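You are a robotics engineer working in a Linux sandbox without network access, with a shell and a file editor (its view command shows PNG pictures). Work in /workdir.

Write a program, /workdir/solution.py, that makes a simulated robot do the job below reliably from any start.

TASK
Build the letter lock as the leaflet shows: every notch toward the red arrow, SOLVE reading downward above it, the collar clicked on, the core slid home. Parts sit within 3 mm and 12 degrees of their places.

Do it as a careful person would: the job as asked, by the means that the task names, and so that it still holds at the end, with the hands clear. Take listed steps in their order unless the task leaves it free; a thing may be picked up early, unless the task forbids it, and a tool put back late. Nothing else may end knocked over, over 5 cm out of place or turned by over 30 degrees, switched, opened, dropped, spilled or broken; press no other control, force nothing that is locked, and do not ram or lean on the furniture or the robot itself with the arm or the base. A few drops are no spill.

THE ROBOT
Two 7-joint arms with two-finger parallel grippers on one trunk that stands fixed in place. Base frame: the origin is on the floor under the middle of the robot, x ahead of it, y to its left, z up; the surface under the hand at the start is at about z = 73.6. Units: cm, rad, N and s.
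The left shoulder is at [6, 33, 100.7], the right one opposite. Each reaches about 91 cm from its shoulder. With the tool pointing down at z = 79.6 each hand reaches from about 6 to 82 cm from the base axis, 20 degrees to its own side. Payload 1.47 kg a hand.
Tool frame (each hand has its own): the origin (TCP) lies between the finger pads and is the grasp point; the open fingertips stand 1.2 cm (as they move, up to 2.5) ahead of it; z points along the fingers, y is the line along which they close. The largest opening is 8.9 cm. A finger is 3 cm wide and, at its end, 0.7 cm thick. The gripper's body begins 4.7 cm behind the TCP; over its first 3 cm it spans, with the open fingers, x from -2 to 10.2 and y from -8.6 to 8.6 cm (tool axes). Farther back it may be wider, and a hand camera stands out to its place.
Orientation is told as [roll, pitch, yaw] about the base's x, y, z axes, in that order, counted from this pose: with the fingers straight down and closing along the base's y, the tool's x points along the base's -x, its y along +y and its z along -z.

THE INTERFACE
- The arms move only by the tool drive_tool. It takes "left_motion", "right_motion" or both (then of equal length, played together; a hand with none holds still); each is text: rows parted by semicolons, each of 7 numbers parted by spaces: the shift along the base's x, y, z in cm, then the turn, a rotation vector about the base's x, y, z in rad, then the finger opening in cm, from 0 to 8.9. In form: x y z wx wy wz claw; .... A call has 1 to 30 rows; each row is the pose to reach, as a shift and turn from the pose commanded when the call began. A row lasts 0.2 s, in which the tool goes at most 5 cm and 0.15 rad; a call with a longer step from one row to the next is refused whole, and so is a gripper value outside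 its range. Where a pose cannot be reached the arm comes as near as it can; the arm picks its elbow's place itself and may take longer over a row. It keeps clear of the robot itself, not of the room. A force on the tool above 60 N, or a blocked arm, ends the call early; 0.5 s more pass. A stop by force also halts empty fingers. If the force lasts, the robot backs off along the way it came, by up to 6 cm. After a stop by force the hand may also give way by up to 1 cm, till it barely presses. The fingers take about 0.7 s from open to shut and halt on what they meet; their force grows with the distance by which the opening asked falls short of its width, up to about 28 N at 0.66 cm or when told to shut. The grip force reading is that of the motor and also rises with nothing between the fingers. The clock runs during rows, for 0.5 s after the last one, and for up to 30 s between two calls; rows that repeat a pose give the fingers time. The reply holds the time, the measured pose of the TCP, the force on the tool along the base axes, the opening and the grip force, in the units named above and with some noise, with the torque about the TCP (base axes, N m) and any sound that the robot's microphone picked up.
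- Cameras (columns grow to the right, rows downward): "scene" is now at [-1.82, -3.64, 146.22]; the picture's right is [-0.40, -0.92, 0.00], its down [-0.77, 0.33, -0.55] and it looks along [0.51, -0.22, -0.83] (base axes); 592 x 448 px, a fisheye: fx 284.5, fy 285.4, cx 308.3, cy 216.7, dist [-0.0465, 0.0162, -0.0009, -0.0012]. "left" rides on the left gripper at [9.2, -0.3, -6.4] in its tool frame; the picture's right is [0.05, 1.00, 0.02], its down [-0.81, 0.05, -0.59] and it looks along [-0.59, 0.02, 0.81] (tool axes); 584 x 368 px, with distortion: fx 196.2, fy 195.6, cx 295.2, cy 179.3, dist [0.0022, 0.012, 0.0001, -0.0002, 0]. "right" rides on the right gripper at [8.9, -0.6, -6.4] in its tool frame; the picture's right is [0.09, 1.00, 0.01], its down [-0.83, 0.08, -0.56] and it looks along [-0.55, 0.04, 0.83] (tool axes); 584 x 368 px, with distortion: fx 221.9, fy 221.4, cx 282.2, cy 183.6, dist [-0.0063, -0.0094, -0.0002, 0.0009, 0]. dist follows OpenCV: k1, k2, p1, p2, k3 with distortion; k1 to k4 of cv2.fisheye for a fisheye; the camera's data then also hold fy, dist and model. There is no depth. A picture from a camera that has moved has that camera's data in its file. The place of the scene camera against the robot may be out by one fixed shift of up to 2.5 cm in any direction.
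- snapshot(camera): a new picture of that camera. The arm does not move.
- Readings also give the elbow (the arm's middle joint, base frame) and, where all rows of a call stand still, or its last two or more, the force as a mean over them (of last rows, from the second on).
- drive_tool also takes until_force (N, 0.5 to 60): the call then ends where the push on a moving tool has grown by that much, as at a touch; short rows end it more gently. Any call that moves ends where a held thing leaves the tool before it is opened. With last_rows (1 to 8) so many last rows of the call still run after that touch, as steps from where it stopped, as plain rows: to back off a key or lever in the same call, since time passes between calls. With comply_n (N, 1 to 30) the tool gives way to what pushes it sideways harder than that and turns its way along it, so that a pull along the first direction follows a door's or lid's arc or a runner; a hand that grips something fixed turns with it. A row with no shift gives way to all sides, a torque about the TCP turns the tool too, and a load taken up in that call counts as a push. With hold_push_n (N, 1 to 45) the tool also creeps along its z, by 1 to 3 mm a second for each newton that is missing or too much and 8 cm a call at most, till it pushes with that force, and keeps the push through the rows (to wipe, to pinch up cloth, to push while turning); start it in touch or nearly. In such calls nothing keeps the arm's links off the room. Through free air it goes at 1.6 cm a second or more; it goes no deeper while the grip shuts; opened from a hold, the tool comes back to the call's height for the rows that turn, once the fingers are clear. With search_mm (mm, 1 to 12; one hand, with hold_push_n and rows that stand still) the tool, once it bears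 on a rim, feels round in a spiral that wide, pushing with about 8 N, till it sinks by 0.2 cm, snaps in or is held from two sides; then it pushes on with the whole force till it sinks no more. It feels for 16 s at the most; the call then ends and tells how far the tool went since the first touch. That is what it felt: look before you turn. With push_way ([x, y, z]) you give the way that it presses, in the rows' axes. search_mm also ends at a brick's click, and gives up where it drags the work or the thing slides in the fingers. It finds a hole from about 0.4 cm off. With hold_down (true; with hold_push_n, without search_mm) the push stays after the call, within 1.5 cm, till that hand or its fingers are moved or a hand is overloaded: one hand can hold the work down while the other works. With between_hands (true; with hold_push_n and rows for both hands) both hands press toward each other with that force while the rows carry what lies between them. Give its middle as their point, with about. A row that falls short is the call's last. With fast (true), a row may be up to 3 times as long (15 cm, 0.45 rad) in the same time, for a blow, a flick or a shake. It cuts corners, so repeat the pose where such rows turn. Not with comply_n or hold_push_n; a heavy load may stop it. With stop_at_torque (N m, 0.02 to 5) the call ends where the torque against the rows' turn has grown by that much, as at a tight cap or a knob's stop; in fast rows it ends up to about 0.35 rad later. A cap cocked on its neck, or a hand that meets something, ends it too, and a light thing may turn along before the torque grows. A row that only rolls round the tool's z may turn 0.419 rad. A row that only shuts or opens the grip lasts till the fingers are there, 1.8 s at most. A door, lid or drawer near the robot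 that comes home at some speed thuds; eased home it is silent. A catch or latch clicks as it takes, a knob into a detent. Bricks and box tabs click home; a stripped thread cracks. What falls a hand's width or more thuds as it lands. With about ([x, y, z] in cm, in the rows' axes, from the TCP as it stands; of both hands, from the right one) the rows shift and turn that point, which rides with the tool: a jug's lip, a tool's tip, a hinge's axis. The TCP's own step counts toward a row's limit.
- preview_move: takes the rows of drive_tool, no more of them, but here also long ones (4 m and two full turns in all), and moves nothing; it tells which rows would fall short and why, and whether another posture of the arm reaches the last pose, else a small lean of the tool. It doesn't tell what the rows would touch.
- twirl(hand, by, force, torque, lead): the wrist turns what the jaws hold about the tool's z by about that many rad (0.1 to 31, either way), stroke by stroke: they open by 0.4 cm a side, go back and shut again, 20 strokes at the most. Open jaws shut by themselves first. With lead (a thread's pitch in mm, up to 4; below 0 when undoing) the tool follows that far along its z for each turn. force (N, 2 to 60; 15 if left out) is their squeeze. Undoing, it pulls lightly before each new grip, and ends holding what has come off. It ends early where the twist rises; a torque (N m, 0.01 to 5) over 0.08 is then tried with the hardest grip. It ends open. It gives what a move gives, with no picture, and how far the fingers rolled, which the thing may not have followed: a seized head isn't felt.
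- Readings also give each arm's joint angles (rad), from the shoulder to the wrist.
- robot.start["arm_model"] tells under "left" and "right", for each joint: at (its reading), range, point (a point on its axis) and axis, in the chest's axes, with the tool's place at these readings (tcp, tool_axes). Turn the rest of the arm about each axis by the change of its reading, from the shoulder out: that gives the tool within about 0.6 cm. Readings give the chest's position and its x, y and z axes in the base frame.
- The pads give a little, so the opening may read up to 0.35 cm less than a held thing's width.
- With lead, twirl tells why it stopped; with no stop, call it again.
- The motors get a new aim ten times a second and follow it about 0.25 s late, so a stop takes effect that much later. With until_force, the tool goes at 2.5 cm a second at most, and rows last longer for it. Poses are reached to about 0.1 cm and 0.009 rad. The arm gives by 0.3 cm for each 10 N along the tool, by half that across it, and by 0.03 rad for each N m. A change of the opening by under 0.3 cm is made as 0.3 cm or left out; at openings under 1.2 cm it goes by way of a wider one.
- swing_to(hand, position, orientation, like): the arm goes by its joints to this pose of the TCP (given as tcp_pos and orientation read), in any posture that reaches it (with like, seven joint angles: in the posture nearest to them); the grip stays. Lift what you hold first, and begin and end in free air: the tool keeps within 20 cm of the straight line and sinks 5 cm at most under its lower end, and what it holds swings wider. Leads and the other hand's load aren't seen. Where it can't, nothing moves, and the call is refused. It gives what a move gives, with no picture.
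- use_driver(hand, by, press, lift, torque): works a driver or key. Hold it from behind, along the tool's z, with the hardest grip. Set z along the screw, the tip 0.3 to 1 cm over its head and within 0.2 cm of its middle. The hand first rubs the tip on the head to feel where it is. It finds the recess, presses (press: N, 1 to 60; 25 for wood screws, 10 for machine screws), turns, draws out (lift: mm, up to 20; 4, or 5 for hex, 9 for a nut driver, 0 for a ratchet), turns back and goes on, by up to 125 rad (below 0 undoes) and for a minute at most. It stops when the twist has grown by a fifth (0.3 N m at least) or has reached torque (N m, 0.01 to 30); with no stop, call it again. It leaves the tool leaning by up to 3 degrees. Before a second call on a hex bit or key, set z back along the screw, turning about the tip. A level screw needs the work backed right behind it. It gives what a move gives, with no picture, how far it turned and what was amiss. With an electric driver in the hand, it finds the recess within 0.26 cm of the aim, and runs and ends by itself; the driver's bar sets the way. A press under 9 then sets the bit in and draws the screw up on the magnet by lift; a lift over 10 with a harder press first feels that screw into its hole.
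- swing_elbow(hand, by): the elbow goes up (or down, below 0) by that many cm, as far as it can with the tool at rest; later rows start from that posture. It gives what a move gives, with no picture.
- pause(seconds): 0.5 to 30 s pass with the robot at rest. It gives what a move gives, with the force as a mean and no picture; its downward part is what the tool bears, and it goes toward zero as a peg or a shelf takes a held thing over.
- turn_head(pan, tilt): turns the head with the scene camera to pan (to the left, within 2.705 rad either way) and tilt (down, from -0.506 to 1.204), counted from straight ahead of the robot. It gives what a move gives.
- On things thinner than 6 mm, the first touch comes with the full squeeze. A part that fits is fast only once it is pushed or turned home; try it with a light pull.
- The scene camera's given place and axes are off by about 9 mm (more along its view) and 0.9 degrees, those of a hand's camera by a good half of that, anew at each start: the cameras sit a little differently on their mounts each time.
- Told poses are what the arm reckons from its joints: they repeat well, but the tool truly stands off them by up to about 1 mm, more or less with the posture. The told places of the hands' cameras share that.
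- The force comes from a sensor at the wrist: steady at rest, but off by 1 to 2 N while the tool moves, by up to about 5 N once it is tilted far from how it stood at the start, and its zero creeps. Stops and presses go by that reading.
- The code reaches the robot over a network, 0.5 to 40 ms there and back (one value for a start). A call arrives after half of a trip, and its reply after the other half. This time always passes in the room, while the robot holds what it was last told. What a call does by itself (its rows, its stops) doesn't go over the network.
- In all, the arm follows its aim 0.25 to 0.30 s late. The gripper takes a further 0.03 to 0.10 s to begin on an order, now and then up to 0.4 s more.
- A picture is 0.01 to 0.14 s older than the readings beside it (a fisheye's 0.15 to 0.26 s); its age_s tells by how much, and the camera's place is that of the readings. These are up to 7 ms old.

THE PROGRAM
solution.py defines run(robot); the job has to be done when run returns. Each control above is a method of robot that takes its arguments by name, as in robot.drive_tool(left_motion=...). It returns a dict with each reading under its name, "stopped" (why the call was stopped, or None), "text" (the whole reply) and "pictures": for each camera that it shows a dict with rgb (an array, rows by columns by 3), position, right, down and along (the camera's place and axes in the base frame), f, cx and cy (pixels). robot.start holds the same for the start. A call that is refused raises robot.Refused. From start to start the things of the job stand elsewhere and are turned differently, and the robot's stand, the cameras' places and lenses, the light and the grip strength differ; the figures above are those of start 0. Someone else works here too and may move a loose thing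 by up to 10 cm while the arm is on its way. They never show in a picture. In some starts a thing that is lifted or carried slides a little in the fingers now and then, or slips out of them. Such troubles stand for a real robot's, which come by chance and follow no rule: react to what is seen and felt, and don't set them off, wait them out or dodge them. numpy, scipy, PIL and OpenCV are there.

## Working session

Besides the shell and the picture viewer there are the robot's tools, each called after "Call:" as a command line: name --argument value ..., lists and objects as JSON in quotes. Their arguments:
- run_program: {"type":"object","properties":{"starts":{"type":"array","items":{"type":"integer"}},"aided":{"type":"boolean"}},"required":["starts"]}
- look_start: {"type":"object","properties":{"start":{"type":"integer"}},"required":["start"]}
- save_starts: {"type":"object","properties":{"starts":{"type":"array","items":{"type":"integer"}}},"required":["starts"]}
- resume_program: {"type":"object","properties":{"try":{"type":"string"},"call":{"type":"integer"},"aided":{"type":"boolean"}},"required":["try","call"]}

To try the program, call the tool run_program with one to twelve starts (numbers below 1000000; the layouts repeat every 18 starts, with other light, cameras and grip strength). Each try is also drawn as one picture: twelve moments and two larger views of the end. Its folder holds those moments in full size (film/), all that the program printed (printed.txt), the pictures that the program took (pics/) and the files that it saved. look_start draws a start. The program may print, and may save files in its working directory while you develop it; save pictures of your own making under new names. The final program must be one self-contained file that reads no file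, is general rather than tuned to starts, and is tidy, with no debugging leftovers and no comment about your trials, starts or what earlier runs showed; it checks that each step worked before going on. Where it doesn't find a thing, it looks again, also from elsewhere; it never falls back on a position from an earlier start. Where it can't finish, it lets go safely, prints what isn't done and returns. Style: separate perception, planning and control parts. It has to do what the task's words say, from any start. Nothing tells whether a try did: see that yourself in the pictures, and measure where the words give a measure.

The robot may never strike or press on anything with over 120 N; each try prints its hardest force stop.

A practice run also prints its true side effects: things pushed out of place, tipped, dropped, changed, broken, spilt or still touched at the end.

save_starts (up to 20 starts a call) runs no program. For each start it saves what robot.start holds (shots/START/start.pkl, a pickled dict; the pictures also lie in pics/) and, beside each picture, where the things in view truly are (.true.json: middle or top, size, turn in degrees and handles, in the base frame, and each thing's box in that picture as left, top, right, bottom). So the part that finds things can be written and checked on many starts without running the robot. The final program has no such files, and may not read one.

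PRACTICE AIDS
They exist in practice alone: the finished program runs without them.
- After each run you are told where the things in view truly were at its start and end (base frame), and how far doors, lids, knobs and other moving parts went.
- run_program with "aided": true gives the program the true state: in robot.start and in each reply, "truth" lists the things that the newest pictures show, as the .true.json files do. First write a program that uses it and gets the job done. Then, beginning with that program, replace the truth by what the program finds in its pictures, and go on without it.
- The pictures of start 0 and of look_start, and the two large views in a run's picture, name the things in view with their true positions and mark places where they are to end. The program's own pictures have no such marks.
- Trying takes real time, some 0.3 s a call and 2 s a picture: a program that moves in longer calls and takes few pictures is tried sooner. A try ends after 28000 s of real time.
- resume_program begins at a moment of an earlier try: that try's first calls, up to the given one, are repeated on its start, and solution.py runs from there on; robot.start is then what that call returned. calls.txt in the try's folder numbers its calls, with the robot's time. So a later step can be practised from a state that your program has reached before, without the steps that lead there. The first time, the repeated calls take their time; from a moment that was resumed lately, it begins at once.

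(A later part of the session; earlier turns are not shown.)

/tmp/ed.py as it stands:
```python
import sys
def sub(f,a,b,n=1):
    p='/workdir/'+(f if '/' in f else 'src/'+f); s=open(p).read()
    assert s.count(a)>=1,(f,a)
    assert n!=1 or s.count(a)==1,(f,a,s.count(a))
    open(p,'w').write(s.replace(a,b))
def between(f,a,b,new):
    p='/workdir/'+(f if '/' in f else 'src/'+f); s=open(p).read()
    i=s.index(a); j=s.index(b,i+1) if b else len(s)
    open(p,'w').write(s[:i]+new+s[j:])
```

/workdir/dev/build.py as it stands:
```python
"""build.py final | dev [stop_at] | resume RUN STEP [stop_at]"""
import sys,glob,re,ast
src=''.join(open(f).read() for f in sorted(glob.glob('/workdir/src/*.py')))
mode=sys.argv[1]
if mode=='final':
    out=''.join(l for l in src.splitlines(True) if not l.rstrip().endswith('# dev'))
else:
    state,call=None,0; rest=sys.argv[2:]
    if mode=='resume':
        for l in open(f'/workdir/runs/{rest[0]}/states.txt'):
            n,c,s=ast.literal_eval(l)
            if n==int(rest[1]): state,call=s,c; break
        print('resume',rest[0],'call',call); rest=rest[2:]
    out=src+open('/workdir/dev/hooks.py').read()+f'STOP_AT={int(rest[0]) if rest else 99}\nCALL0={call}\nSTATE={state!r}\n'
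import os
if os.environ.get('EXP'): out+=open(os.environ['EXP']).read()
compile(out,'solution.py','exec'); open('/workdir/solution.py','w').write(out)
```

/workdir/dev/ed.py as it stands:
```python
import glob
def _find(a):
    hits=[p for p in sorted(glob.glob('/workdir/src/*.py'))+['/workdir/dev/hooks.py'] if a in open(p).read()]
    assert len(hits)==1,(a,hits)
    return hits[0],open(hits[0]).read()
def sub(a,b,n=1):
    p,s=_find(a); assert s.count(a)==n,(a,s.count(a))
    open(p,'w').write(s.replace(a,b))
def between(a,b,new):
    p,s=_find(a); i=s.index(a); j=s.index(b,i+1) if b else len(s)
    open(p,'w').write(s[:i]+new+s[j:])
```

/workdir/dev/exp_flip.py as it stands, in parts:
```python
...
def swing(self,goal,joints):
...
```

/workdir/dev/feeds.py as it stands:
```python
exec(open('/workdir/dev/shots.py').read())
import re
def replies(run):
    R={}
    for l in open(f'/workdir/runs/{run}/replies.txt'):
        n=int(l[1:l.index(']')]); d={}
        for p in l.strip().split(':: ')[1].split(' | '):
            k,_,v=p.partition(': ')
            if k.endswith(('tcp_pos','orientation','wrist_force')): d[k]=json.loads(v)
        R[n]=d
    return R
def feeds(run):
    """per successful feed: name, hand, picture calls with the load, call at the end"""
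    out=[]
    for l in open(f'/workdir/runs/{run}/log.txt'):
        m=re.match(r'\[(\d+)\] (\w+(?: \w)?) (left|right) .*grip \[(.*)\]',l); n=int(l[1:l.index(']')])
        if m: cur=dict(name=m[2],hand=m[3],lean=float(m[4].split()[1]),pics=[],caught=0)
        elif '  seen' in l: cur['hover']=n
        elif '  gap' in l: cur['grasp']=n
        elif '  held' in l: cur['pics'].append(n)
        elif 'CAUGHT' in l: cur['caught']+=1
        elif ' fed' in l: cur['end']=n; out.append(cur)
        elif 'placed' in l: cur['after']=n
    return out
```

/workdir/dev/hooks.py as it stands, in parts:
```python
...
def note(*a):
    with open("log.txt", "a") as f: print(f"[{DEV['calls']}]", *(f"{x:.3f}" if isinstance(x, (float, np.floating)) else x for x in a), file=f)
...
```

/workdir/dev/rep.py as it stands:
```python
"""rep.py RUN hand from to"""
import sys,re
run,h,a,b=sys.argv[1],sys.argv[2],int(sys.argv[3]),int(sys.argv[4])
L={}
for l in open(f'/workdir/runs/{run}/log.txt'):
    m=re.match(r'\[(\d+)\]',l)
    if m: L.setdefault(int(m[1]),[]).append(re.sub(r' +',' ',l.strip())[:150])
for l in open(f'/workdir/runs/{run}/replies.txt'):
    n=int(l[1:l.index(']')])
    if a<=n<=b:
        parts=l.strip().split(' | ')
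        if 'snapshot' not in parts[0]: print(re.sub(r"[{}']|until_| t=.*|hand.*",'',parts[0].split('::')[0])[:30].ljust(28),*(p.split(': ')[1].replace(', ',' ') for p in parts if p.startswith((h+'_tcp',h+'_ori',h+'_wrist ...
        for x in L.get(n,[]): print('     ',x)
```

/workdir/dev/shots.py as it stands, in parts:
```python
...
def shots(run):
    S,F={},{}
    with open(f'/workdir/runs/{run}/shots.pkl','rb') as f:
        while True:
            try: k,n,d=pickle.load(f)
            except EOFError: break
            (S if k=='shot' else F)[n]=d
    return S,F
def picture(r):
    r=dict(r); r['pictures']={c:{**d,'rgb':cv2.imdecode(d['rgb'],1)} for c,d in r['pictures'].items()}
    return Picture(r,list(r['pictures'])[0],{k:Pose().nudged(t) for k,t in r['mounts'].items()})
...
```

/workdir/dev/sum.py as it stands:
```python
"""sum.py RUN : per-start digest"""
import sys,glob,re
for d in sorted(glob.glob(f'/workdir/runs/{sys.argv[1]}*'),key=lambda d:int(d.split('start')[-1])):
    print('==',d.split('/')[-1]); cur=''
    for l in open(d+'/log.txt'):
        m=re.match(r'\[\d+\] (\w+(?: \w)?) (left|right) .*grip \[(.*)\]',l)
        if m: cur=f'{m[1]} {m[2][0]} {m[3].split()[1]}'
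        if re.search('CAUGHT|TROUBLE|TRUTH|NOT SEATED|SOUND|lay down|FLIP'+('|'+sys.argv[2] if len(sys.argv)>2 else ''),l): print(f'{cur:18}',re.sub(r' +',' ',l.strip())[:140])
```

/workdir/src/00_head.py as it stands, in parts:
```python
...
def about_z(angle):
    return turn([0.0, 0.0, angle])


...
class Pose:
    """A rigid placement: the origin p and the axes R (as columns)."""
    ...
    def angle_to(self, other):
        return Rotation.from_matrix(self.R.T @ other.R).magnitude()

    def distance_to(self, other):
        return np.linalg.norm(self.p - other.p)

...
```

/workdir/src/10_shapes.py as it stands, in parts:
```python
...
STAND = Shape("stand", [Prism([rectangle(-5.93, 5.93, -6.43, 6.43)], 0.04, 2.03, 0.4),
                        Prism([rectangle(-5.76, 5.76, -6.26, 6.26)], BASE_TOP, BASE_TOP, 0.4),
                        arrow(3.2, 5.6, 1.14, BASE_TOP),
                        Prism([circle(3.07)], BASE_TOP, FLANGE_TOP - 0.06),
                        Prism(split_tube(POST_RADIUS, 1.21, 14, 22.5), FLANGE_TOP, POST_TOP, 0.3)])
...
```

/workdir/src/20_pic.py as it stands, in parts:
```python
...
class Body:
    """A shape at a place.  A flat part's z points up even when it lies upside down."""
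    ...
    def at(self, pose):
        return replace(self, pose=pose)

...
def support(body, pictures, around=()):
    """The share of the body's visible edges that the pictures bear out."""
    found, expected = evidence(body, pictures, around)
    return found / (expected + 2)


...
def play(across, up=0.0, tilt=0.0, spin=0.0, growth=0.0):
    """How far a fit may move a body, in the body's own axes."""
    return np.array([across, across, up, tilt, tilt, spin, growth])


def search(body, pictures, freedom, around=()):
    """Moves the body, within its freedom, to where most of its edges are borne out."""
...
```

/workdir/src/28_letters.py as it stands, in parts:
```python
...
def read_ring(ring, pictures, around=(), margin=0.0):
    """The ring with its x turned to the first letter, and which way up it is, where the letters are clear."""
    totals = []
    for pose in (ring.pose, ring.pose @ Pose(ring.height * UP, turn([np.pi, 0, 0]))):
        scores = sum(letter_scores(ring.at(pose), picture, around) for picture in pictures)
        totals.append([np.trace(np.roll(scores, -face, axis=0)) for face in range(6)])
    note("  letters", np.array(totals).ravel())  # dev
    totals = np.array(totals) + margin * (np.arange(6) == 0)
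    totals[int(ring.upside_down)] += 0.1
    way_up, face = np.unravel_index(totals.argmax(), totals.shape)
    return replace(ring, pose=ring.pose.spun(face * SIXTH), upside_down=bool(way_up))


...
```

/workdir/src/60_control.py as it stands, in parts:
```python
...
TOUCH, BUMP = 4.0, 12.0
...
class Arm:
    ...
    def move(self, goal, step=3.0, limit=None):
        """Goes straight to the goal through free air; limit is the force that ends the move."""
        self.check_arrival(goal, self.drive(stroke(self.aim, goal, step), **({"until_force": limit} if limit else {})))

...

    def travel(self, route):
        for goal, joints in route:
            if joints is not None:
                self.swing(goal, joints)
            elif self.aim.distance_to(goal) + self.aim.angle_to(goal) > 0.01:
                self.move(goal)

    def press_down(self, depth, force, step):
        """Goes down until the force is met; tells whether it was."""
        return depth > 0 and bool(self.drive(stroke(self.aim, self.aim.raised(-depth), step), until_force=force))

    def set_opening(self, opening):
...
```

Call:
run_program --starts '[2,3,5,9]' --aided true

```text
start 2: the program crashed; ended at 97 s after 56 calls; force stops 0; side effects: lock ring1 is still touched; picture: runs/016_start2/film.png
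truly, at the start (base frame, cm): lock stand middle [45.5, 1.4, 83.3], turned -5.0 degrees; spacer ring middle [45.6, 17.2, 76.7], turned 95.0 degrees; brass tumbler middle [43.7, 26.5, 76.9], turned 86.0 degrees; letter ring middle [38.7, -13.7, 76.9], turned 74.0 degrees; spacer ring middle [66.5, -0.5, 76.7], turned 21.0 degrees; brass tumbler middle [67.1, 29.0, 76.9], turned 180.0 degrees; letter ring middle [47.1, -36.9, 76.9], turned 101.0 degrees; spacer ring middle [46.1, -11.4, 76.7], turned -23.0 degrees; brass tumbler middle [50.7, 39.2, 76.9], turned 67.0 degrees; letter ring middle [51.3, -29.2, 76.9], turned -164.0 degrees; spacer ring middle [73.1, 20.7, 76.7], turned -13.0 degrees; brass tumbler middle [60.6, 41.9, 75.6], turned -90.0 degrees; letter ring middle [65.3, -20.4, 76.9], turned -50.0 degrees; spacer ring middle [35.6, -29.6, 76.7], turned 165.0 degrees; brass tumbler middle [59.8, 20.3, 76.9], turned 148.0 degrees; letter ring middle [64.9, -28.7, 76.9], turned 45.0 degrees
truly, at the end (base frame, cm): lock stand middle [45.5, 1.4, 83.3], turned -5.0 degrees; spacer ring middle [45.6, 17.2, 76.7], turned 95.0 degrees; brass tumbler middle [43.7, 26.5, 76.9], turned 86.0 degrees; letter ring middle [38.7, -13.7, 78.9], turned 74.0 degrees; spacer ring middle [66.5, -0.5, 76.7], turned 21.0 degrees; brass tumbler middle [67.1, 29.0, 76.9], turned 180.0 degrees; letter ring middle [47.1, -36.9, 76.9], turned 101.0 degrees; spacer ring middle [46.1, -11.4, 76.7], turned -23.0 degrees; brass tumbler middle [50.7, 39.2, 76.9], turned 67.0 degrees; letter ring middle [51.3, -29.2, 76.9], turned -164.0 degrees; spacer ring middle [73.1, 20.7, 76.7], turned -13.0 degrees; brass tumbler middle [60.6, 41.9, 75.6], turned -90.0 degrees; letter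 ring middle [65.3, -20.4, 76.9], turned -50.0 degrees; spacer ring middle [35.6, -29.6, 76.7], turned 165.0 degrees; brass tumbler middle [59.8, 20.3, 76.9], turned 148.0 degrees; letter ring middle [64.9, -28.7, 76.9], turned 45.0 degrees
Traceback (most recent call last):
  File "solution.py", line 1906, in run
    try: _run(robot)
         ~~~~^^^^^^^
  File "solution.py", line 1854, in run
    if not job.carry_out(step):
           ~~~~~~~~~~~~~^^^^^^
  File "solution.py", line 1922, in carry
    arm=self.fetch(st); self.lay_down(arm,st); self.rig.look(arm.hand)
                        ~~~~~~~~~~~~~^^^^^^^^
  File "solution.py", line 1693, in lay_down
    note(" lay down", stop.part.pose.p, "FLIP" * stop.turns_over, tool_angles(stop.tool.R))  # dev
                                        ~~~~~~~^~~~~~~~~~~~~~~~~
TypeError: can't multiply sequence by non-int of type 'numpy.bool'

start 3: the program crashed; ended at 96 s after 56 calls; force stops 0; side effects: lock ring1 is still touched; picture: runs/016_start3/film.png
truly, at the start (base frame, cm): lock stand middle [43.9, -4.4, 82.6], turned -176.0 degrees; spacer ring middle [27.9, 9.3, 76.0], turned 176.0 degrees; brass tumbler middle [31.7, 33.9, 76.2], turned -157.0 degrees; letter ring middle [28.2, -22.9, 76.2], turned -77.0 degrees; spacer ring middle [32.3, 21.6, 76.0], turned -11.0 degrees; brass tumbler middle [24.9, 18.3, 75.9], turned 56.0 degrees; letter ring middle [53.6, -37.3, 76.2], turned 36.0 degrees; spacer ring middle [53.6, 17.9, 76.0], turned 84.0 degrees; brass tumbler middle [39.5, 17.9, 76.2], turned 130.0 degrees; letter ring middle [40.3, -20.1, 76.2], turned -72.0 degrees; spacer ring middle [28.9, 0.7, 76.0], turned 125.0 degrees; brass tumbler middle [60.1, 25.2, 75.6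], turned -65.0 degrees; letter ring middle [42.3, -39.2, 76.2], turned 27.0 degrees; spacer ring middle [27.4, -38.3, 76.0], turned 15.0 degrees; brass tumbler middle [39.3, 35.0, 76.2], turned -144.0 degrees; letter ring middle [53.0, -24.2, 76.2], turned -133.0 degrees
truly, at the end (base frame, cm): lock stand middle [43.9, -4.4, 82.6], turned -176.0 degrees; spacer ring middle [27.9, 9.3, 76.0], turned 176.0 degrees; brass tumbler middle [31.7, 33.9, 76.2], turned -157.0 degrees; letter ring middle [28.2, -23.0, 78.2], turned -77.0 degrees; spacer ring middle [32.3, 21.6, 76.0], turned -11.0 degrees; brass tumbler middle [24.9, 18.3, 75.9], turned 56.0 degrees; letter ring middle [53.6, -37.3, 76.2], turned 36.0 degrees; spacer ring middle [53.6, 17.9, 76.0], turned 84.0 degrees; brass tumbler middle [39.5, 17.9, 76.2], turned 130.0 degrees; letter ring middle [40.3, -20.1, 76.2], turned -72.0 degrees; spacer ring middle [28.9, 0.7, 76.0], turned 125.0 degrees; brass tumbler middle [60.1, 25.2, 75.6], turned -65.0 degrees; letter ring middle [42.3, -39.2, 76.2], turned 27.0 degrees; spacer ring middle [27.4, -38.3, 76.0], turned 15.0 degrees; brass tumbler middle [39.3, 35.0, 76.2], turned -144.0 degrees; letter ring middle [53.0, -24.2, 76.2], turned -133.0 degrees
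Traceback (most recent call last):
  File "solution.py", line 1906, in run
    try: _run(robot)
         ~~~~^^^^^^^
  File "solution.py", line 1854, in run
    if not job.carry_out(step):
           ~~~~~~~~~~~~~^^^^^^
  File "solution.py", line 1922, in carry
    arm=self.fetch(st); self.lay_down(arm,st); self.rig.look(arm.hand)
                        ~~~~~~~~~~~~~^^^^^^^^
  File "solution.py", line 1693, in lay_down
    note(" lay down", stop.part.pose.p, "FLIP" * stop.turns_over, tool_angles(stop.tool.R))  # dev
                                        ~~~~~~~^~~~~~~~~~~~~~~~~
TypeError: can't multiply sequence by non-int of type 'numpy.bool'

start 5: the program crashed; ended at 93 s after 56 calls; force stops 0; side effects: lock ring1 is still touched; picture: runs/016_start5/film.png
truly, at the start (base frame, cm): lock stand middle [53.4, -18.5, 82.5], turned -63.0 degrees; spacer ring middle [37.6, 3.1, 75.7], turned -164.0 degrees; brass tumbler middle [34.0, 17.2, 75.9], turned -91.0 degrees; letter ring middle [49.6, -36.7, 75.9], turned 141.0 degrees; spacer ring middle [50.2, 2.9, 75.7], turned 175.0 degrees; brass tumbler middle [45.3, 16.5, 75.9], turned 175.0 degrees; letter ring middle [66.8, -49.9, 75.9], turned -108.0 degrees; spacer ring middle [45.3, -5.3, 75.7], turned -140.0 degrees; brass tumbler middle [65.5, 17.3, 75.9], turned 61.0 degrees; letter ring middle [56.2, -44.2, 75.9], turned -62.0 degrees; spacer ring middle [59.6, -0.2, 75.7], turned -79.0 degrees; brass tumbler middle [59.4, 8.4, 75.9], turned 120.0 degrees; letter ring middle [70.2, -39.1, 75.9], turned -16.0 degrees; spacer ring middle [42.8, 23.3, 75.7], turned 36.0 degrees; brass tumbler middle [53.6, 13.2, 75.9], turned 33.0 degrees; letter ring middle [72.6, -32.0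, 75.9], turned 141.0 degrees
truly, at the end (base frame, cm): lock stand middle [61.5, -15.3, 82.5], turned -67.0 degrees; spacer ring middle [37.6, 3.1, 75.7], turned -164.0 degrees; brass tumbler middle [34.0, 17.2, 75.9], turned -91.0 degrees; letter ring middle [49.6, -36.8, 77.9], turned 141.0 degrees; spacer ring middle [50.2, 2.9, 75.7], turned 175.0 degrees; brass tumbler middle [45.3, 16.5, 75.9], turned 175.0 degrees; letter ring middle [66.8, -49.9, 75.9], turned -108.0 degrees; spacer ring middle [45.3, -5.3, 75.7], turned -140.0 degrees; brass tumbler middle [65.5, 17.3, 75.9], turned 61.0 degrees; letter ring middle [56.2, -44.2, 75.9], turned -62.0 degrees; spacer ring middle [59.6, -0.2, 75.7], turned -79.0 degrees; brass tumbler middle [59.4, 8.4, 75.9], turned 120.0 degrees; letter ring middle [70.2, -39.1, 75.9], turned -16.0 degrees; spacer ring middle [42.8, 23.3, 75.7], turned 36.0 degrees; brass tumbler middle [53.6, 13.2, 75.9], turned 33.0 degrees; letter ring middle [72.6, -32.0, 75.9], turned 141.0 degrees
Traceback (most recent call last):
  File "solution.py", line 1906, in run
    try: _run(robot)
         ~~~~^^^^^^^
  File "solution.py", line 1854, in run
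    if not job.carry_out(step):
           ~~~~~~~~~~~~~^^^^^^
  File "solution.py", line 1922, in carry
    arm=self.fetch(st); self.lay_down(arm,st); self.rig.look(arm.hand)
                        ~~~~~~~~~~~~~^^^^^^^^
  File "solution.py", line 1693, in lay_down
    note(" lay down", stop.part.pose.p, "FLIP" * stop.turns_over, tool_angles(stop.tool.R))  # dev
                                        ~~~~~~~^~~~~~~~~~~~~~~~~
TypeError: can't multiply sequence by non-int of type 'numpy.bool'

start 9: the program crashed; ended at 96 s after 56 calls; force stops 0; side effects: lock ring1 is still touched; picture: runs/016_start9/film.png
truly, at the start (base frame, cm): lock stand middle [38.8, -1.3, 83.6], turned 72.0 degrees; spacer ring middle [36.9, 10.1, 76.7], turned -48.0 degrees; brass tumbler middle [35.9, 20.0, 76.9], turned 139.0 degrees; letter ring middle [30.3, -23.3, 76.9], turned -93.0 degrees; spacer ring middle [35.2, -40.3, 76.7], turned 139.0 degrees; brass tumbler middle [57.1, 27.9, 76.9], turned -106.0 degrees; letter ring middle [42.6, -31.7, 76.9], turned 8.0 degrees; spacer ring middle [35.4, 29.3, 76.7], turned -42.0 degrees; brass tumbler middle [50.4, 37.5, 76.9], turned 138.0 degrees; letter ring middle [43.0, -24.7, 76.9], turned 63.0 degrees; spacer ring middle [69.2, 25.4, 76.4], turned -149.0 degrees; brass tumbler middle [62.4, 15.9, 76.9], turned -77.0 degrees; letter ring middle [55.9, -31.4, 76.9], turned -110.0 degrees; spacer ring middle [52.5, 12.7, 76.7], turned -4.0 degrees; brass tumbler middle [54.0, 21.9, 76.9], turned 150.0 degrees; letter ring middle [55.0, -21.9, 76.9], turned -38.0 degrees
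truly, at the end (base frame, cm): lock stand middle [38.8, -1.3, 83.6], turned 72.0 degrees; spacer ring middle [36.9, 10.1, 76.7], turned -48.0 degrees; brass tumbler middle [35.9, 20.0, 76.9], turned 139.0 degrees; letter ring middle [30.4, -23.4, 78.9], turned -93.0 degrees; spacer ring middle [35.2, -40.3, 76.7], turned 139.0 degrees; brass tumbler middle [57.1, 27.9, 76.9], turned -106.0 degrees; letter ring middle [42.6, -31.7, 76.9], turned 8.0 degrees; spacer ring middle [35.4, 29.3, 76.7], turned -42.0 degrees; brass tumbler middle [50.4, 37.5, 76.9], turned 138.0 degrees; letter ring middle [43.0, -24.7, 76.9], turned 63.0 degrees; spacer ring middle [69.2, 25.4, 76.4], turned -149.0 degrees; brass tumbler middle [62.4, 15.9, 76.9], turned -77.0 degrees; letter ring middle [55.9, -31.4, 76.9], turned -110.0 degrees; spacer ring middle [52.5, 12.7, 76.7], turned -4.0 degrees; brass tumbler middle [54.0, 21.9, 76.9], turned 150.0 degrees; letter ring middle [55.0, -21.9, 76.9], turned -38.0 degrees
Traceback (most recent call last):
  File "solution.py", line 1906, in run
    try: _run(robot)
         ~~~~^^^^^^^
  File "solution.py", line 1854, in run
    if not job.carry_out(step):
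           ~~~~~~~~~~~~~^^^^^^
  File "solution.py", line 1922, in carry
    arm=self.fetch(st); self.lay_down(arm,st); self.rig.look(arm.hand)
                        ~~~~~~~~~~~~~^^^^^^^^
  File "solution.py", line 1693, in lay_down
    note(" lay down", stop.part.pose.p, "FLIP" * stop.turns_over, tool_angles(stop.tool.R))  # dev
                                        ~~~~~~~^~~~~~~~~~~~~~~~~
TypeError: can't multiply sequence by non-int of type 'numpy.bool'
```

```bash
cd /workdir && sed -i 's/"FLIP" \* stop.turns_over/"FLIP" * int(stop.turns_over)/' src/70_job.py && cat runs/016_start5/log.txt | sed 's/  */ /g' | cut -c1-140; python3 dev/rep.py 016_start5 right 44 56 | grep -v "^ "; grep -n "stand" runs/015_start*/log.txt | grep TRUTH; grep -h TRUTH runs/015_start14/log.txt | head -3;  grep -h TRUTH runs/015_start15/log.txt | head -6
```

```text
[46] letters [1.444 1.418 1.459 1.44 1.445 1.403 1.397 1.403 1.409 1.368 1.402 1.427]
[46] letters [1.009 1.03 1.011 1.044 1.014 1.042 1.005 1.009 0.984 0.948 1.004 0.985]
[46] letters [2.987 2.925 2.945 2.939 2.864 2.956 2.523 2.587 2.555 2.405 2.323 2.473]
[46] letters [0.658 0.652 0.652 0.639 0.667 0.648 0.608 0.628 0.617 0.644 0.625 0.644]
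[46] letters [1.504 1.409 1.424 1.484 1.456 1.451 1.172 1.091 1.139 1.155 1.167 1.148]
[46] survey 17 of 17 [ 61.562 -15.281 75.31 ] 0.983
[46] ring L right letter ring [ 49.584 -36.732 75.31 ] tilt 0.000 grip [-2.618 0.54 ] 1.300
[51] letters [6.007 4.941 5.232 5.436 4.555 5.119 4.967 5.29 4.937 5.179 4.295 4.794]
[51] seen [ 0.018 -0.017 0.02 -0.001 0.001 -0.004] 0.668
[54] gap -0.001 force [-0.8 -0.4 -0.2] grip 27.000
[44] swing_to                [31.0 -54.49 106.02] [0.002 0.0 1.201] [-0.5 -0.1 0.4] 8.88
[45] pause seconds: 0.5      [31.01 -54.48 106.02] [0.002 0.0 1.201] [-0.5 -0.2 0.3] 8.88
[47] drive_tool              [31.01 -54.48 106.02] [0.002 0.0 1.201] [-0.6 -0.2 0.5] 6.89
[48] swing_to                [49.78 -35.63 95.23] [0.003 -0.543 -1.721] [-0.5 0.0 -0.1] 6.89
[49] drive_tool              [49.73 -35.65 82.48] [-0.001 -0.542 -1.721] [-0.7 0.0 -0.2] 6.89
[50] pause seconds: 0.5      [49.74 -35.66 82.48] [-0.002 -0.541 -1.721] [-0.8 0.0 -0.2] 6.89
[52] drive_tool              [49.83 -35.67 80.28] [-0.002 -0.543 -1.721] [-0.2 -0.3 -0.3] 6.89
[53] drive_tool force: 4.0   [49.79 -35.66 77.99] [-0.002 -0.541 -1.73] [-0.8 -0.5 -0.5] 6.89
[54] drive_tool              [49.78 -35.66 77.98] [-0.002 -0.541 -1.73] [-0.8 -0.4 -0.2] 5.59
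[55] drive_tool              [49.78 -35.66 77.98] [-0.002 -0.541 -1.73] [-0.8 -0.4 -0.3] 5.59
[56] drive_tool force: 12.0  [49.76 -35.65 80.01] [-0.002 -0.541 -1.73] [-0.7 0.1 -0.2] 5.59
[52] TRUTH spacer ring [56.6 11.2 76.6] 17.000 0
[53] TRUTH spacer ring [57.3  5.  76.6] 19.000 0
[126] TRUTH spacer ring [43.3 -3.3 80. ] -83.000 0
[68] TRUTH spacer ring [45.4 -9.3 79.6] -54.000 0
[94] TRUTH brass tumbler [45.4 -9.3 80.6] -53.000 0
[153] TRUTH spacer ring [45.3 -9.3 81.5] -54.000 0
[161] TRUTH brass tumbler [34.1 16.6 76.6] -44.000 0
[228] TRUTH brass tumbler [45.4 -9.3 82.5] -52.000 0
```

```bash
cd /workdir && cat > /tmp/h.py <<'E'
exec(open('/workdir/dev/feeds.py').read())
S,F=shots('016_start5')
for n in S:
    if n>46: break
    p=picture(S[n])
    if p.camera!='scene': p.mounts=picture(S[max(S)]).mounts
    a=Body(STAND,Pose([53.4,-18.5,75.31],about_z(np.radians(-63-90))),.983); b=a.at(Pose([61.56,-15.28,75.31],about_z(np.radians(-67-90))))
    f=play(1.2,1,0.01,0.05) if p.camera=='scene' else play(0.2)
    print(n,p.camera,[round(float(support(search(x,[p],f),[p])),2) for x in (a,b)],p.hands[0][0].p.round(),p.hands[1][0].p.round())
E
python3 /tmp/h.py
```

```text
4 scene [0.48, 0.07] [ 31.  35. 106.] [ 31. -35. 106.]
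7 left [0.5, 0.07] [48. 20. 97.] [ 31. -35. 106.]
10 left [0.56, 0.06] [52.  3. 97.] [ 31. -35. 106.]
13 left [0.52, 0.03] [53. -5. 97.] [ 31. -35. 106.]
16 left [0.06, 0.52] [ 44. -17.  97.] [ 31. -35. 106.]
19 left [0.08, 0.64] [54. -6. 97.] [ 31. -35. 106.]
22 left [0.0, 0.0] [48. 19. 97.] [ 31. -35. 106.]
25 left [0.03, 0.47] [ 31.  35. 106.] [ 31. -35. 106.]
28 right [0.04, 0.35] [ 31.  35. 106.] [ 63. -49.  97.]
31 right [0.05, 0.52] [ 31.  35. 106.] [ 59. -32.  97.]
34 right [0.03, 0.42] [ 31.  35. 106.] [ 58. -24.  97.]
37 right [0.07, 0.58] [ 31.  35. 106.] [ 56. -15.  97.]
40 right [0.07, 0.64] [ 31.  35. 106.] [ 57. -23.  97.]
43 right [-0.0, 0.0] [ 31.  35. 106.] [ 63. -48.  97.]
46 right [0.03, 0.49] [ 31.  35. 106.] [ 31. -54. 106.]
```

```bash
cd /workdir && grep -n '"FLIP"' src/70_job.py | cut -c1-140 && python3 - <<'E'
exec(open('/workdir/dev/ed.py').read())
between('    def travel(','    def press_down','''    def travel(self, route):
        """Follows a route, and comes down gently in case something has been put in the way."""
        for goal, joints in route:
            if joints is not None:
                self.swing(goal, joints)
            elif goal.p[2] < self.aim.p[2] - 4:
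                self.move(goal, step=1.0, limit=BUMP)
            elif self.aim.distance_to(goal) + self.aim.angle_to(goal) > 0.01:
                self.move(goal)

''')
sub('''    note("  letters", np.array(totals).ravel())  # dev''','''    margin and note("  letters", np.round(np.array(totals).ravel(), 1))  # dev''')
E
EXP=dev/exp_flip.py python3 dev/build.py dev && cp src/* bak/016/
```

```text
114:        note(" lay down", stop.part.pose.p, "FLIP" * int(stop.turns_over), tool_angles(stop.tool.R))  # dev
```

Call:
run_program --starts '[2,3,5,9]' --aided true

```text
start 2: the program crashed; ended at 256 s after 137 calls; force stops 0; side effects: lock collar is still touched; picture: runs/017_start2/film.png
truly, at the start (base frame, cm): lock stand middle [45.5, 1.4, 83.3], turned -5.0 degrees; spacer ring middle [45.6, 17.2, 76.7], turned 95.0 degrees; brass tumbler middle [43.7, 26.5, 76.9], turned 86.0 degrees; letter ring middle [38.7, -13.7, 76.9], turned 74.0 degrees; spacer ring middle [66.5, -0.5, 76.7], turned 21.0 degrees; brass tumbler middle [67.1, 29.0, 76.9], turned 180.0 degrees; letter ring middle [47.1, -36.9, 76.9], turned 101.0 degrees; spacer ring middle [46.1, -11.4, 76.7], turned -23.0 degrees; brass tumbler middle [50.7, 39.2, 76.9], turned 67.0 degrees; letter ring middle [51.3, -29.2, 76.9], turned -164.0 degrees; spacer ring middle [73.1, 20.7, 76.7], turned -13.0 degrees; brass tumbler middle [60.6, 41.9, 75.6], turned -90.0 degrees; letter ring middle [65.3, -20.4, 76.9], turned -50.0 degrees; spacer ring middle [35.6, -29.6, 76.7], turned 165.0 degrees; brass tumbler middle [59.8, 20.3, 76.9], turned 148.0 degrees; letter ring middle [64.9, -28.7, 76.9], turned 45.0 degrees
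truly, at the end (base frame, cm): lock stand middle [45.5, 1.4, 83.3], turned -5.0 degrees; spacer ring middle [45.6, 17.2, 76.7], turned 95.0 degrees; brass tumbler middle [43.7, 26.5, 76.9], turned 86.0 degrees; letter ring middle [36.4, -14.1, 76.9], turned 179.0 degrees; spacer ring middle [66.5, -0.5, 76.7], turned 21.0 degrees; brass tumbler middle [67.1, 29.0, 76.9], turned 180.0 degrees; letter ring middle [47.1, -36.9, 76.9], turned 101.0 degrees; spacer ring middle [46.1, -11.4, 76.7], turned -23.0 degrees; brass tumbler middle [50.7, 39.2, 76.9], turned 67.0 degrees; letter ring middle [51.3, -29.2, 76.9], turned -164.0 degrees; spacer ring middle [73.1, 20.7, 76.7], turned -13.0 degrees; brass tumbler middle [60.6, 41.9, 75.6], turned -90.0 degrees; letter ring middle [65.3, -20.4, 76.9], turned -50.0 degrees; spacer ring middle [35.6, -29.6, 76.7], turned 165.0 degrees; brass tumbler middle [59.8, 20.3, 76.9], turned 148.0 degrees; letter ring middle [64.9, -28.7, 76.9], turned 45.0 degrees
Traceback (most recent call last):
  File "solution.py", line 1909, in run
    try: _run(robot)
         ~~~~^^^^^^^
  File "solution.py", line 1857, in run
    if not job.carry_out(step):
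           ~~~~~~~~~~~~~^^^^^^
  File "solution.py", line 1928, in carry
    self.planner.tried.clear(); self.take_stock(); checkpoint(self)
                                ~~~~~~~~~~~~~~~^^
  File "solution.py", line 1652, in take_stock
    self.lay_down(arm, step)
    ~~~~~~~~~~~~~^^^^^^^^^^^
  File "solution.py", line 1695, in lay_down
    raise Trouble(f"there is no place to lay the {arm.load.shape.name} down")
<run_path>.Trouble: there is no place to lay the collar down

start 3: the program crashed; ended at 192 s after 120 calls; force stops 0; side effects: lock collar is still touched; picture: runs/017_start3/film.png
truly, at the start (base frame, cm): lock stand middle [43.9, -4.4, 82.6], turned -176.0 degrees; spacer ring middle [27.9, 9.3, 76.0], turned 176.0 degrees; brass tumbler middle [31.7, 33.9, 76.2], turned -157.0 degrees; letter ring middle [28.2, -22.9, 76.2], turned -77.0 degrees; spacer ring middle [32.3, 21.6, 76.0], turned -11.0 degrees; brass tumbler middle [24.9, 18.3, 75.9], turned 56.0 degrees; letter ring middle [53.6, -37.3, 76.2], turned 36.0 degrees; spacer ring middle [53.6, 17.9, 76.0], turned 84.0 degrees; brass tumbler middle [39.5, 17.9, 76.2], turned 130.0 degrees; letter ring middle [40.3, -20.1, 76.2], turned -72.0 degrees; spacer ring middle [28.9, 0.7, 76.0], turned 125.0 degrees; brass tumbler middle [60.1, 25.2, 75.6], turned -65.0 degrees; letter ring middle [42.3, -39.2, 76.2], turned 27.0 degrees; spacer ring middle [27.4, -38.3, 76.0], turned 15.0 degrees; brass tumbler middle [39.3, 35.0, 76.2], turned -144.0 degrees; letter ring middle [53.0, -24.2, 76.2], turned -133.0 degrees
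truly, at the end (base frame, cm): lock stand middle [43.9, -4.4, 82.6], turned -176.0 degrees; spacer ring middle [27.9, 9.3, 76.0], turned 176.0 degrees; brass tumbler middle [31.7, 33.9, 76.2], turned -157.0 degrees; letter ring middle [47.2, -34.6, 76.2], turned 0.0 degrees; spacer ring middle [32.3, 21.6, 76.0], turned -11.0 degrees; brass tumbler middle [24.9, 18.3, 75.9], turned 56.0 degrees; letter ring middle [53.6, -37.3, 76.2], turned 36.0 degrees; spacer ring middle [53.6, 17.9, 76.0], turned 84.0 degrees; brass tumbler middle [39.5, 17.9, 76.2], turned 130.0 degrees; letter ring middle [40.3, -20.1, 76.2], turned -72.0 degrees; spacer ring middle [28.9, 0.7, 76.0], turned 125.0 degrees; brass tumbler middle [60.1, 25.2, 75.6], turned -65.0 degrees; letter ring middle [42.3, -39.2, 76.2], turned 27.0 degrees; spacer ring middle [27.4, -38.3, 76.0], turned 15.0 degrees; brass tumbler middle [39.3, 35.0, 76.2], turned -144.0 degrees; letter ring middle [53.0, -24.2, 76.2], turned -133.0 degrees
Traceback (most recent call last):
  File "solution.py", line 1909, in run
    try: _run(robot)
         ~~~~^^^^^^^
  File "solution.py", line 1857, in run
    if not job.carry_out(step):
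           ~~~~~~~~~~~~~^^^^^^
  File "solution.py", line 1928, in carry
    self.planner.tried.clear(); self.take_stock(); checkpoint(self)
                                ~~~~~~~~~~~~~~~^^
  File "solution.py", line 1652, in take_stock
    self.lay_down(arm, step)
    ~~~~~~~~~~~~~^^^^^^^^^^^
  File "solution.py", line 1695, in lay_down
    raise Trouble(f"there is no place to lay the {arm.load.shape.name} down")
<run_path>.Trouble: there is no place to lay the collar down

start 5: the program ran to its end; ended at 1918 s after 1227 calls; force stops 0; side effects: lock ring4 is still touched; picture: runs/017_start5/film.png
truly, at the start (base frame, cm): lock stand middle [53.4, -18.5, 82.5], turned -63.0 degrees; spacer ring middle [37.6, 3.1, 75.7], turned -164.0 degrees; brass tumbler middle [34.0, 17.2, 75.9], turned -91.0 degrees; letter ring middle [49.6, -36.7, 75.9], turned 141.0 degrees; spacer ring middle [50.2, 2.9, 75.7], turned 175.0 degrees; brass tumbler middle [45.3, 16.5, 75.9], turned 175.0 degrees; letter ring middle [66.8, -49.9, 75.9], turned -108.0 degrees; spacer ring middle [45.3, -5.3, 75.7], turned -140.0 degrees; brass tumbler middle [65.5, 17.3, 75.9], turned 61.0 degrees; letter ring middle [56.2, -44.2, 75.9], turned -62.0 degrees; spacer ring middle [59.6, -0.2, 75.7], turned -79.0 degrees; brass tumbler middle [59.4, 8.4, 75.9], turned 120.0 degrees; letter ring middle [70.2, -39.1, 75.9], turned -16.0 degrees; spacer ring middle [42.8, 23.3, 75.7], turned 36.0 degrees; brass tumbler middle [53.6, 13.2, 75.9], turned 33.0 degrees; letter ring middle [72.6, -32.0, 75.9], turned 141.0 degrees
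truly, at the end (base frame, cm): lock stand middle [53.4, -18.5, 82.5], turned -63.0 degrees; spacer ring middle [53.4, -18.5, 81.0], turned -64.0 degrees; letter ring middle [53.4, -18.4, 80.0], turned -122.0 degrees; spacer ring middle [53.5, -18.5, 83.0], turned -63.0 degrees; letter ring middle [53.4, -18.5, 82.0], turned -4.0 degrees; spacer ring middle [53.4, -18.5, 79.0], turned -63.0 degrees; brass tumbler middle [65.5, 17.3, 75.9], turned 61.0 degrees; letter ring middle [35.2, 10.0, 75.9], turned 120.0 degrees; spacer ring middle [59.6, -0.3, 75.7], turned -79.0 degrees; brass tumbler middle [59.4, 8.4, 75.9], turned 120.0 degrees; letter ring middle [31.0, -53.6, 105.6], turned 69.0 degrees; spacer ring middle [42.8, 23.3, 75.7], turned 36.0 degrees; brass tumbler middle [53.4, -18.5, 83.9], turned -64.0 degrees; letter ring middle [72.6, -32.0, 75.9], turned 141.0 degrees; toothed core middle [72.9, -22.8, 81.8], turned 29.0 degrees; lock collar middle [48.9, -52.9, 75.9], turned 83.0 degrees
tumbler 1: the tumbler is not between the fingers
ring E: the letter ring is not between the fingers
ring V: the letter ring is not between the fingers
tumbler 3: the tumbler is not between the fingers
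tumbler 3: the tumbler is no longer where it was
tumbler 3: the tumbler is no longer where it was
ring L: the letter ring is not between the fingers
ring L: there is no place to lay the letter ring down
ring L: there is no place to lay the letter ring down
ring L: there is no place to lay the letter ring down
ring L: there is no place to lay the letter ring down
ring L: there is no place to lay the letter ring down
ring L: there is no place to lay the letter ring down
ring L: there is no place to lay the letter ring down
ring L: there is no place to lay the letter ring down
ring L: there is no place to lay the letter ring down
ring L: there is no place to lay the letter ring down
ring L: there is no place to lay the letter ring down
ring L: there is no place to lay the letter ring down
clearing the right hand: there is no place to lay the letter ring down
Not done: ring L, spacer 4, tumbler 4, ring O, spacer 5, tumbler 5, ring S, collar, core
real time 2069 s, cpu 224 s

start 9: the program ran to its end; ended at 2227 s after 1456 calls; force stops 0; side effects: lock spacer3 on the floor; lock spacer5 was dropped, not set down; picture: runs/017_start9/film.png
truly, at the start (base frame, cm): lock stand middle [38.8, -1.3, 83.6], turned 72.0 degrees; spacer ring middle [36.9, 10.1, 76.7], turned -48.0 degrees; brass tumbler middle [35.9, 20.0, 76.9], turned 139.0 degrees; letter ring middle [30.3, -23.3, 76.9], turned -93.0 degrees; spacer ring middle [35.2, -40.3, 76.7], turned 139.0 degrees; brass tumbler middle [57.1, 27.9, 76.9], turned -106.0 degrees; letter ring middle [42.6, -31.7, 76.9], turned 8.0 degrees; spacer ring middle [35.4, 29.3, 76.7], turned -42.0 degrees; brass tumbler middle [50.4, 37.5, 76.9], turned 138.0 degrees; letter ring middle [43.0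, -24.7, 76.9], turned 63.0 degrees; spacer ring middle [69.2, 25.4, 76.4], turned -149.0 degrees; brass tumbler middle [62.4, 15.9, 76.9], turned -77.0 degrees; letter ring middle [55.9, -31.4, 76.9], turned -110.0 degrees; spacer ring middle [52.5, 12.7, 76.7], turned -4.0 degrees; brass tumbler middle [54.0, 21.9, 76.9], turned 150.0 degrees; letter ring middle [55.0, -21.9, 76.9], turned -38.0 degrees
truly, at the end (base frame, cm): lock stand middle [38.8, -1.3, 83.6], turned 72.0 degrees; spacer ring middle [38.8, -1.3, 82.1], turned 72.0 degrees; brass tumbler middle [36.0, 20.1, 76.9], turned 140.0 degrees; letter ring middle [37.8, 17.8, 77.7], turned -3.0 degrees; spacer ring middle [38.8, -1.3, 80.1], turned 72.0 degrees; brass tumbler middle [38.8, -1.4, 85.0], turned 72.0 degrees; letter ring middle [38.7, -1.3, 81.1], turned 11.0 degrees; letter ring middle [38.8, -1.3, 83.0], turned 133.0 degrees; spacer ring middle [38.8, -1.4, 84.0], turned 72.0 degrees; brass tumbler middle [62.4, 15.9, 76.9], turned -77.0 degrees; letter ring middle [48.4, -9.4, 76.9], turned 170.0 degrees; spacer ring middle [44.1, 2.8, 78.9], turned 52.0 degrees; letter ring middle [55.0, -21.9, 76.9], turned -38.0 degrees; toothed core middle [54.4, -1.0, 82.8], turned -48.0 degrees; lock collar middle [33.9, -16.5, 76.9], turned 146.0 degrees
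spacer 1: the spacer is not between the fingers
spacer 3: the spacer is not between the fingers
tumbler 3: the left hand did not arrive (stopped in row 4 (left hand): the force on the tool changed by as much as was asked; the commanded pose now lies on the row's line, as far along as the tool got)
ring L: the letter ring is not between the fingers
spacer 4: no spacer can be found
spacer 4: no spacer can be reached
spacer 4: no spacer can be reached
spacer 4: no spacer can be found
spacer 4: no spacer can be found
spacer 4: no spacer can be reached
spacer 4: the core is not between the fingers
Not done: spacer 4, tumbler 4, ring O, spacer 5, tumbler 5, ring S, collar, core
real time 2152 s, cpu 266 s
```

```bash
cd /workdir && python3 dev/sum.py 017 'red|survey|REFUSED' | grep -v "no place\|TRUTH.* 7[89]\.[0-9 ]*\] .* 0$\|TRUTH.* 8[0-5]\.[0-9 ]*\] .* 0$" | cut -c1-130 | sed 's/\.000//g' | awk 'NR<=125'
```

```text
== 017_start2
                   [46] survey 17 of 17 [45.471 1.383 76.38 ] 0.946
ring L r 0.54      [56] lay down [ 37.886 -16.719 79.626] FLIP [ 2.094 -1.41 0. ]
ring L r 0.54      [57] REFUSED [ 37.911 -12.797 96.133] [-0.8 0.539 -0.001] [ 36.426 -14.248 96.276] [ 2.094 -1.41 0. ] [ 0.819 -
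ring L r 0.54      [68] TRUTH letter ring [ 36.4 -14.1 76.9] 179 180
collar l 0.54      [78] red 1.093
collar l 0.54      [83] lay down [ 36.679 -19.049 79.168] FLIP [-3.142 -1.41 0. ]
collar l 0.54      [84] REFUSED [59.632 -5.062 96.249] [0.347 0.54 0.001] [ 34.11 -19.039 95.484] [-3.142 -1.41 0. ] [ 0.745 0.469
collar l 0.54      [91] TROUBLE exp the left hand did not arrive (out of reach)
collar l 0.54      [135] survey 16 of 17 [45.493 1.423 76.38 ] 0.946
== 017_start3
                   [46] survey 17 of 17 [43.912 -4.412 75.598] 0.935
ring L r 0.54      [56] lay down [ 45.539 -31.758 78.805] FLIP [-1.047 -1.41 -0. ]
ring L r 0.54      [62] TRUTH letter ring [ 47.2 -34.6 76.2] 0 180
collar r 0.54      [71] red 0.945
collar r 0.54      [120] survey 16 of 17 [43.918 -4.429 75.598] 0.935
== 017_start5
                   [46] survey 17 of 17 [ 53.425 -18.51 75.292] 0.983
ring L r 0.54      [56] lay down [38.568 10.092 78.663] FLIP [ 3.142 -1.41 0. ]
ring L r 0.54      [62] TRUTH letter ring [35.2 10. 75.9] 120 180
collar r 0.54      [72] red 1.069
collar r 0.54      [77] lay down [ 50.396 -50.33 78.19 ] FLIP [-2.094 -1.41 -0. ]
collar r 0.54      [78] REFUSED [ 57.659 -54.434 95.61 ] [ 0.814 0.541 -0.001] [ 49.144 -52.506 94.938] [-2.094 -1.41 -0. ] [-0.55
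collar r 0.54      [135] survey 17 of 17 [ 53.442 -18.524 75.292] 0.983
tumbler 1 r -0.    [174] TROUBLE-DROP tumbler [51.004 -6.676 95.624]
tumbler 1 r -0.    [175] SOUND thud
tumbler 1 r -0.    [175] TROUBLE tumbler 1 the tumbler is not between the fingers
tumbler 1 r -0.    [215] survey 16 of 16 [ 53.427 -18.509 75.292] 0.983
ring E r 0.54      [253] TROUBLE-DROP letter ring [ 51.46 -34.068 95.335]
ring E r 0.54      [254] SOUND thud
ring E r 0.54      [254] TROUBLE ring E the letter ring is not between the fingers
ring E r 0.54      [297] survey 15 of 15 [ 53.435 -18.512 75.292] 0.983
ring V r 0.54      [393] TROUBLE-DROP letter ring [ 66.538 -33.891 96.267]
ring V r 0.54      [394] SOUND thud
ring V r 0.54      [394] TRUTH letter ring [ 69.9 -40.2 75.9] 70 180
ring V r 0.54      [394] TROUBLE ring V the letter ring is not between the fingers
ring V r 0.54      [437] survey 12 of 12 [ 53.454 -18.495 75.292] 0.983
tumbler 3 r -0.    [513] TROUBLE-DROP tumbler [56.49 2.972 96.281]
tumbler 3 r -0.    [514] SOUND thud
tumbler 3 r -0.    [514] TROUBLE tumbler 3 the tumbler is not between the fingers
tumbler 3 r -0.    [554] survey 10 of 10 [ 53.417 -18.486 75.292] 0.983
tumbler 3 r -0.    [559] TROUBLE tumbler 3 the tumbler is no longer where it was
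tumbler 3 r -0.    [603] survey 10 of 10 [ 53.423 -18.521 75.292] 0.983
tumbler 3 r -0.    [608] TROUBLE tumbler 3 the tumbler is no longer where it was
tumbler 3 r -0.    [652] survey 10 of 10 [ 53.437 -18.517 75.292] 0.983
ring L r -0.       [705] TROUBLE-DROP letter ring [ 67.602 -34.391 95.597]
ring L r -0.       [706] SOUND thud
ring L r -0.       [706] TROUBLE ring L the letter ring is not between the fingers
ring L r -0.       [746] survey 9 of 9 [ 53.445 -18.498 75.292] 0.983
ring L r -0.       [815] survey 8 of 9 [ 53.453 -18.487 75.292] 0.983
ring L r -0.       [857] survey 8 of 9 [ 53.439 -18.51 75.292] 0.983
ring L r -0.       [896] survey 8 of 9 [ 53.419 -18.483 75.292] 0.983
ring L r -0.       [938] survey 8 of 9 [ 53.45 -18.513 75.292] 0.983
ring L r -0.       [980] survey 8 of 9 [ 53.463 -18.523 75.292] 0.983
ring L r -0.       [1019] survey 8 of 9 [ 53.442 -18.469 75.292] 0.983
ring L r -0.       [1061] survey 8 of 9 [ 53.439 -18.504 75.292] 0.983
ring L r -0.       [1103] survey 8 of 9 [ 53.448 -18.524 75.292] 0.983
ring L r -0.       [1142] survey 8 of 9 [ 53.438 -18.474 75.292] 0.983
ring L r -0.       [1184] survey 8 of 9 [ 53.45 -18.51 75.292] 0.983
ring L r -0.       [1226] survey 8 of 9 [ 53.424 -18.524 75.292] 0.983
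== 017_start9
                   [46] survey 17 of 17 [38.755 -1.343 76.388] 0.983
ring L r 0.54      [56] lay down [41.806 17.726 79.762] FLIP [ 3.142 -1.41 0. ]
ring L r 0.54      [57] REFUSED [ 30.392 -22.226 96.661] [-1.622 0.54 -0. ] [38.942 17.71 96.913] [ 3.142 -1.41 0. ] [ 0.738 -0.40
ring L r 0.54      [65] TROUBLE exp the right hand did not arrive (out of reach)
collar r 0.2       [66] SOUND thud
collar r 0.2       [66] TRUTH letter ring [37.7 17.7 77.7] -4 166
collar r 0.2       [70] red 1.156
collar r 0.2       [75] lay down [ 33.935 -16.525 76.388] [-2.619 0.2 0.003]
collar r 0.2       [80] red 1.157
collar r 0.2       [130] survey 16 of 17 [38.772 -1.382 76.388] 0.983
collar r 0.2       [172] survey 16 of 17 [38.811 -1.37 76.388] 0.983
spacer 1 l -0.     [185] TROUBLE-DROP spacer [44.21 2.842 96.434]
spacer 1 l -0.     [186] SOUND thud
spacer 1 l -0.     [186] TROUBLE spacer 1 the spacer is not between the fingers
spacer 1 l -0.     [229] survey 15 of 17 [38.759 -1.361 76.388] 0.983
spacer 1 l -0.     [275] survey 15 of 17 [38.77 -1.388 76.388] 0.983
spacer 3 l -0.     [451] TROUBLE-DROP spacer [35.641 29.019 96.424]
spacer 3 l -0.     [452] SOUND thud
spacer 3 l -0.     [452] TRUTH spacer ring [22.2 31.4 23.7] -96 141
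spacer 3 l -0.     [452] TROUBLE spacer 3 the spacer is not between the fingers
spacer 3 l -0.     [453] SOUND thud
spacer 3 l -0.     [453] TRUTH spacer ring [-170.1 72.5 1.4] 91 0
spacer 3 l -0.     [495] survey 9 of 11 [38.786 -1.38 76.388] 0.983
spacer 3 l -0.     [541] survey 9 of 11 [38.757 -1.359 76.388] 0.983
tumbler 3 l -0.    [578] TROUBLE tumbler 3 the left hand did not arrive (stopped in row 4 (left hand): the force on the tool chang
tumbler 3 l -0.    [622] survey 8 of 10 [38.767 -1.396 76.388] 0.983
tumbler 3 l -0.    [664] survey 8 of 10 [38.791 -1.36 76.388] 0.983
ring L r -0.       [708] TROUBLE-DROP letter ring [43.463 -5.655 96.358]
ring L r -0.       [709] SOUND thud
ring L r -0.       [709] TRUTH letter ring [48.4 -9.4 76.9] 170 180
ring L r -0.       [709] TROUBLE ring L the letter ring is not between the fingers
ring L r -0.       [752] survey 6 of 9 [38.752 -1.367 76.388] 0.983
ring L r -0.       [794] survey 6 of 9 [38.744 -1.386 76.388] 0.983
ring L r -0.       [797] TROUBLE spacer 4 no spacer can be found
ring L r -0.       [840] survey 7 of 8 [38.77 -1.358 76.388] 0.983
ring L r -0.       [886] survey 7 of 8 [38.753 -1.357 76.388] 0.983
ring L r -0.       [889] TROUBLE spacer 4 no spacer can be reached
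ring L r -0.       [932] survey 7 of 8 [38.77 -1.391 76.388] 0.983
ring L r -0.       [978] survey 7 of 8 [38.81 -1.363 76.388] 0.983
ring L r -0.       [981] TROUBLE spacer 4 no spacer can be reached
ring L r -0.       [1024] survey 6 of 8 [38.762 -1.358 76.388] 0.983
ring L r -0.       [1070] survey 6 of 8 [38.763 -1.387 76.388] 0.983
ring L r -0.       [1073] TROUBLE spacer 4 no spacer can be found
ring L r -0.       [1116] survey 7 of 8 [38.785 -1.366 76.388] 0.983
ring L r -0.       [1162] survey 6 of 8 [38.768 -1.379 76.388] 0.983
ring L r -0.       [1165] TROUBLE spacer 4 no spacer can be found
ring L r -0.       [1208] survey 6 of 8 [38.761 -1.403 76.388] 0.983
ring L r -0.       [1254] survey 7 of 8 [38.778 -1.359 76.388] 0.983
ring L r -0.       [1257] TROUBLE spacer 4 no spacer can be reached
ring L r -0.       [1300] survey 6 of 8 [38.756 -1.35 76.388] 0.983
ring L r -0.       [1346] survey 7 of 8 [38.754 -1.397 76.388] 0.983
spacer 4 r -0.     [1359] lay down [47.122 14.403 76.388] [-2.879 -0.003 -0.003]
spacer 4 r -0.     [1361] TROUBLE-DROP core [ 54.553 -0.902 107.831]
spacer 4 r -0.     [1362] SOUND thud
spacer 4 r -0.     [1362] TROUBLE spacer 4 the core is not between the fingers
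spacer 4 r -0.     [1405] survey 7 of 8 [38.795 -1.371 76.388] 0.983
spacer 4 r -0.     [1451] survey 7 of 8 [38.763 -1.375 76.388] 0.983
```

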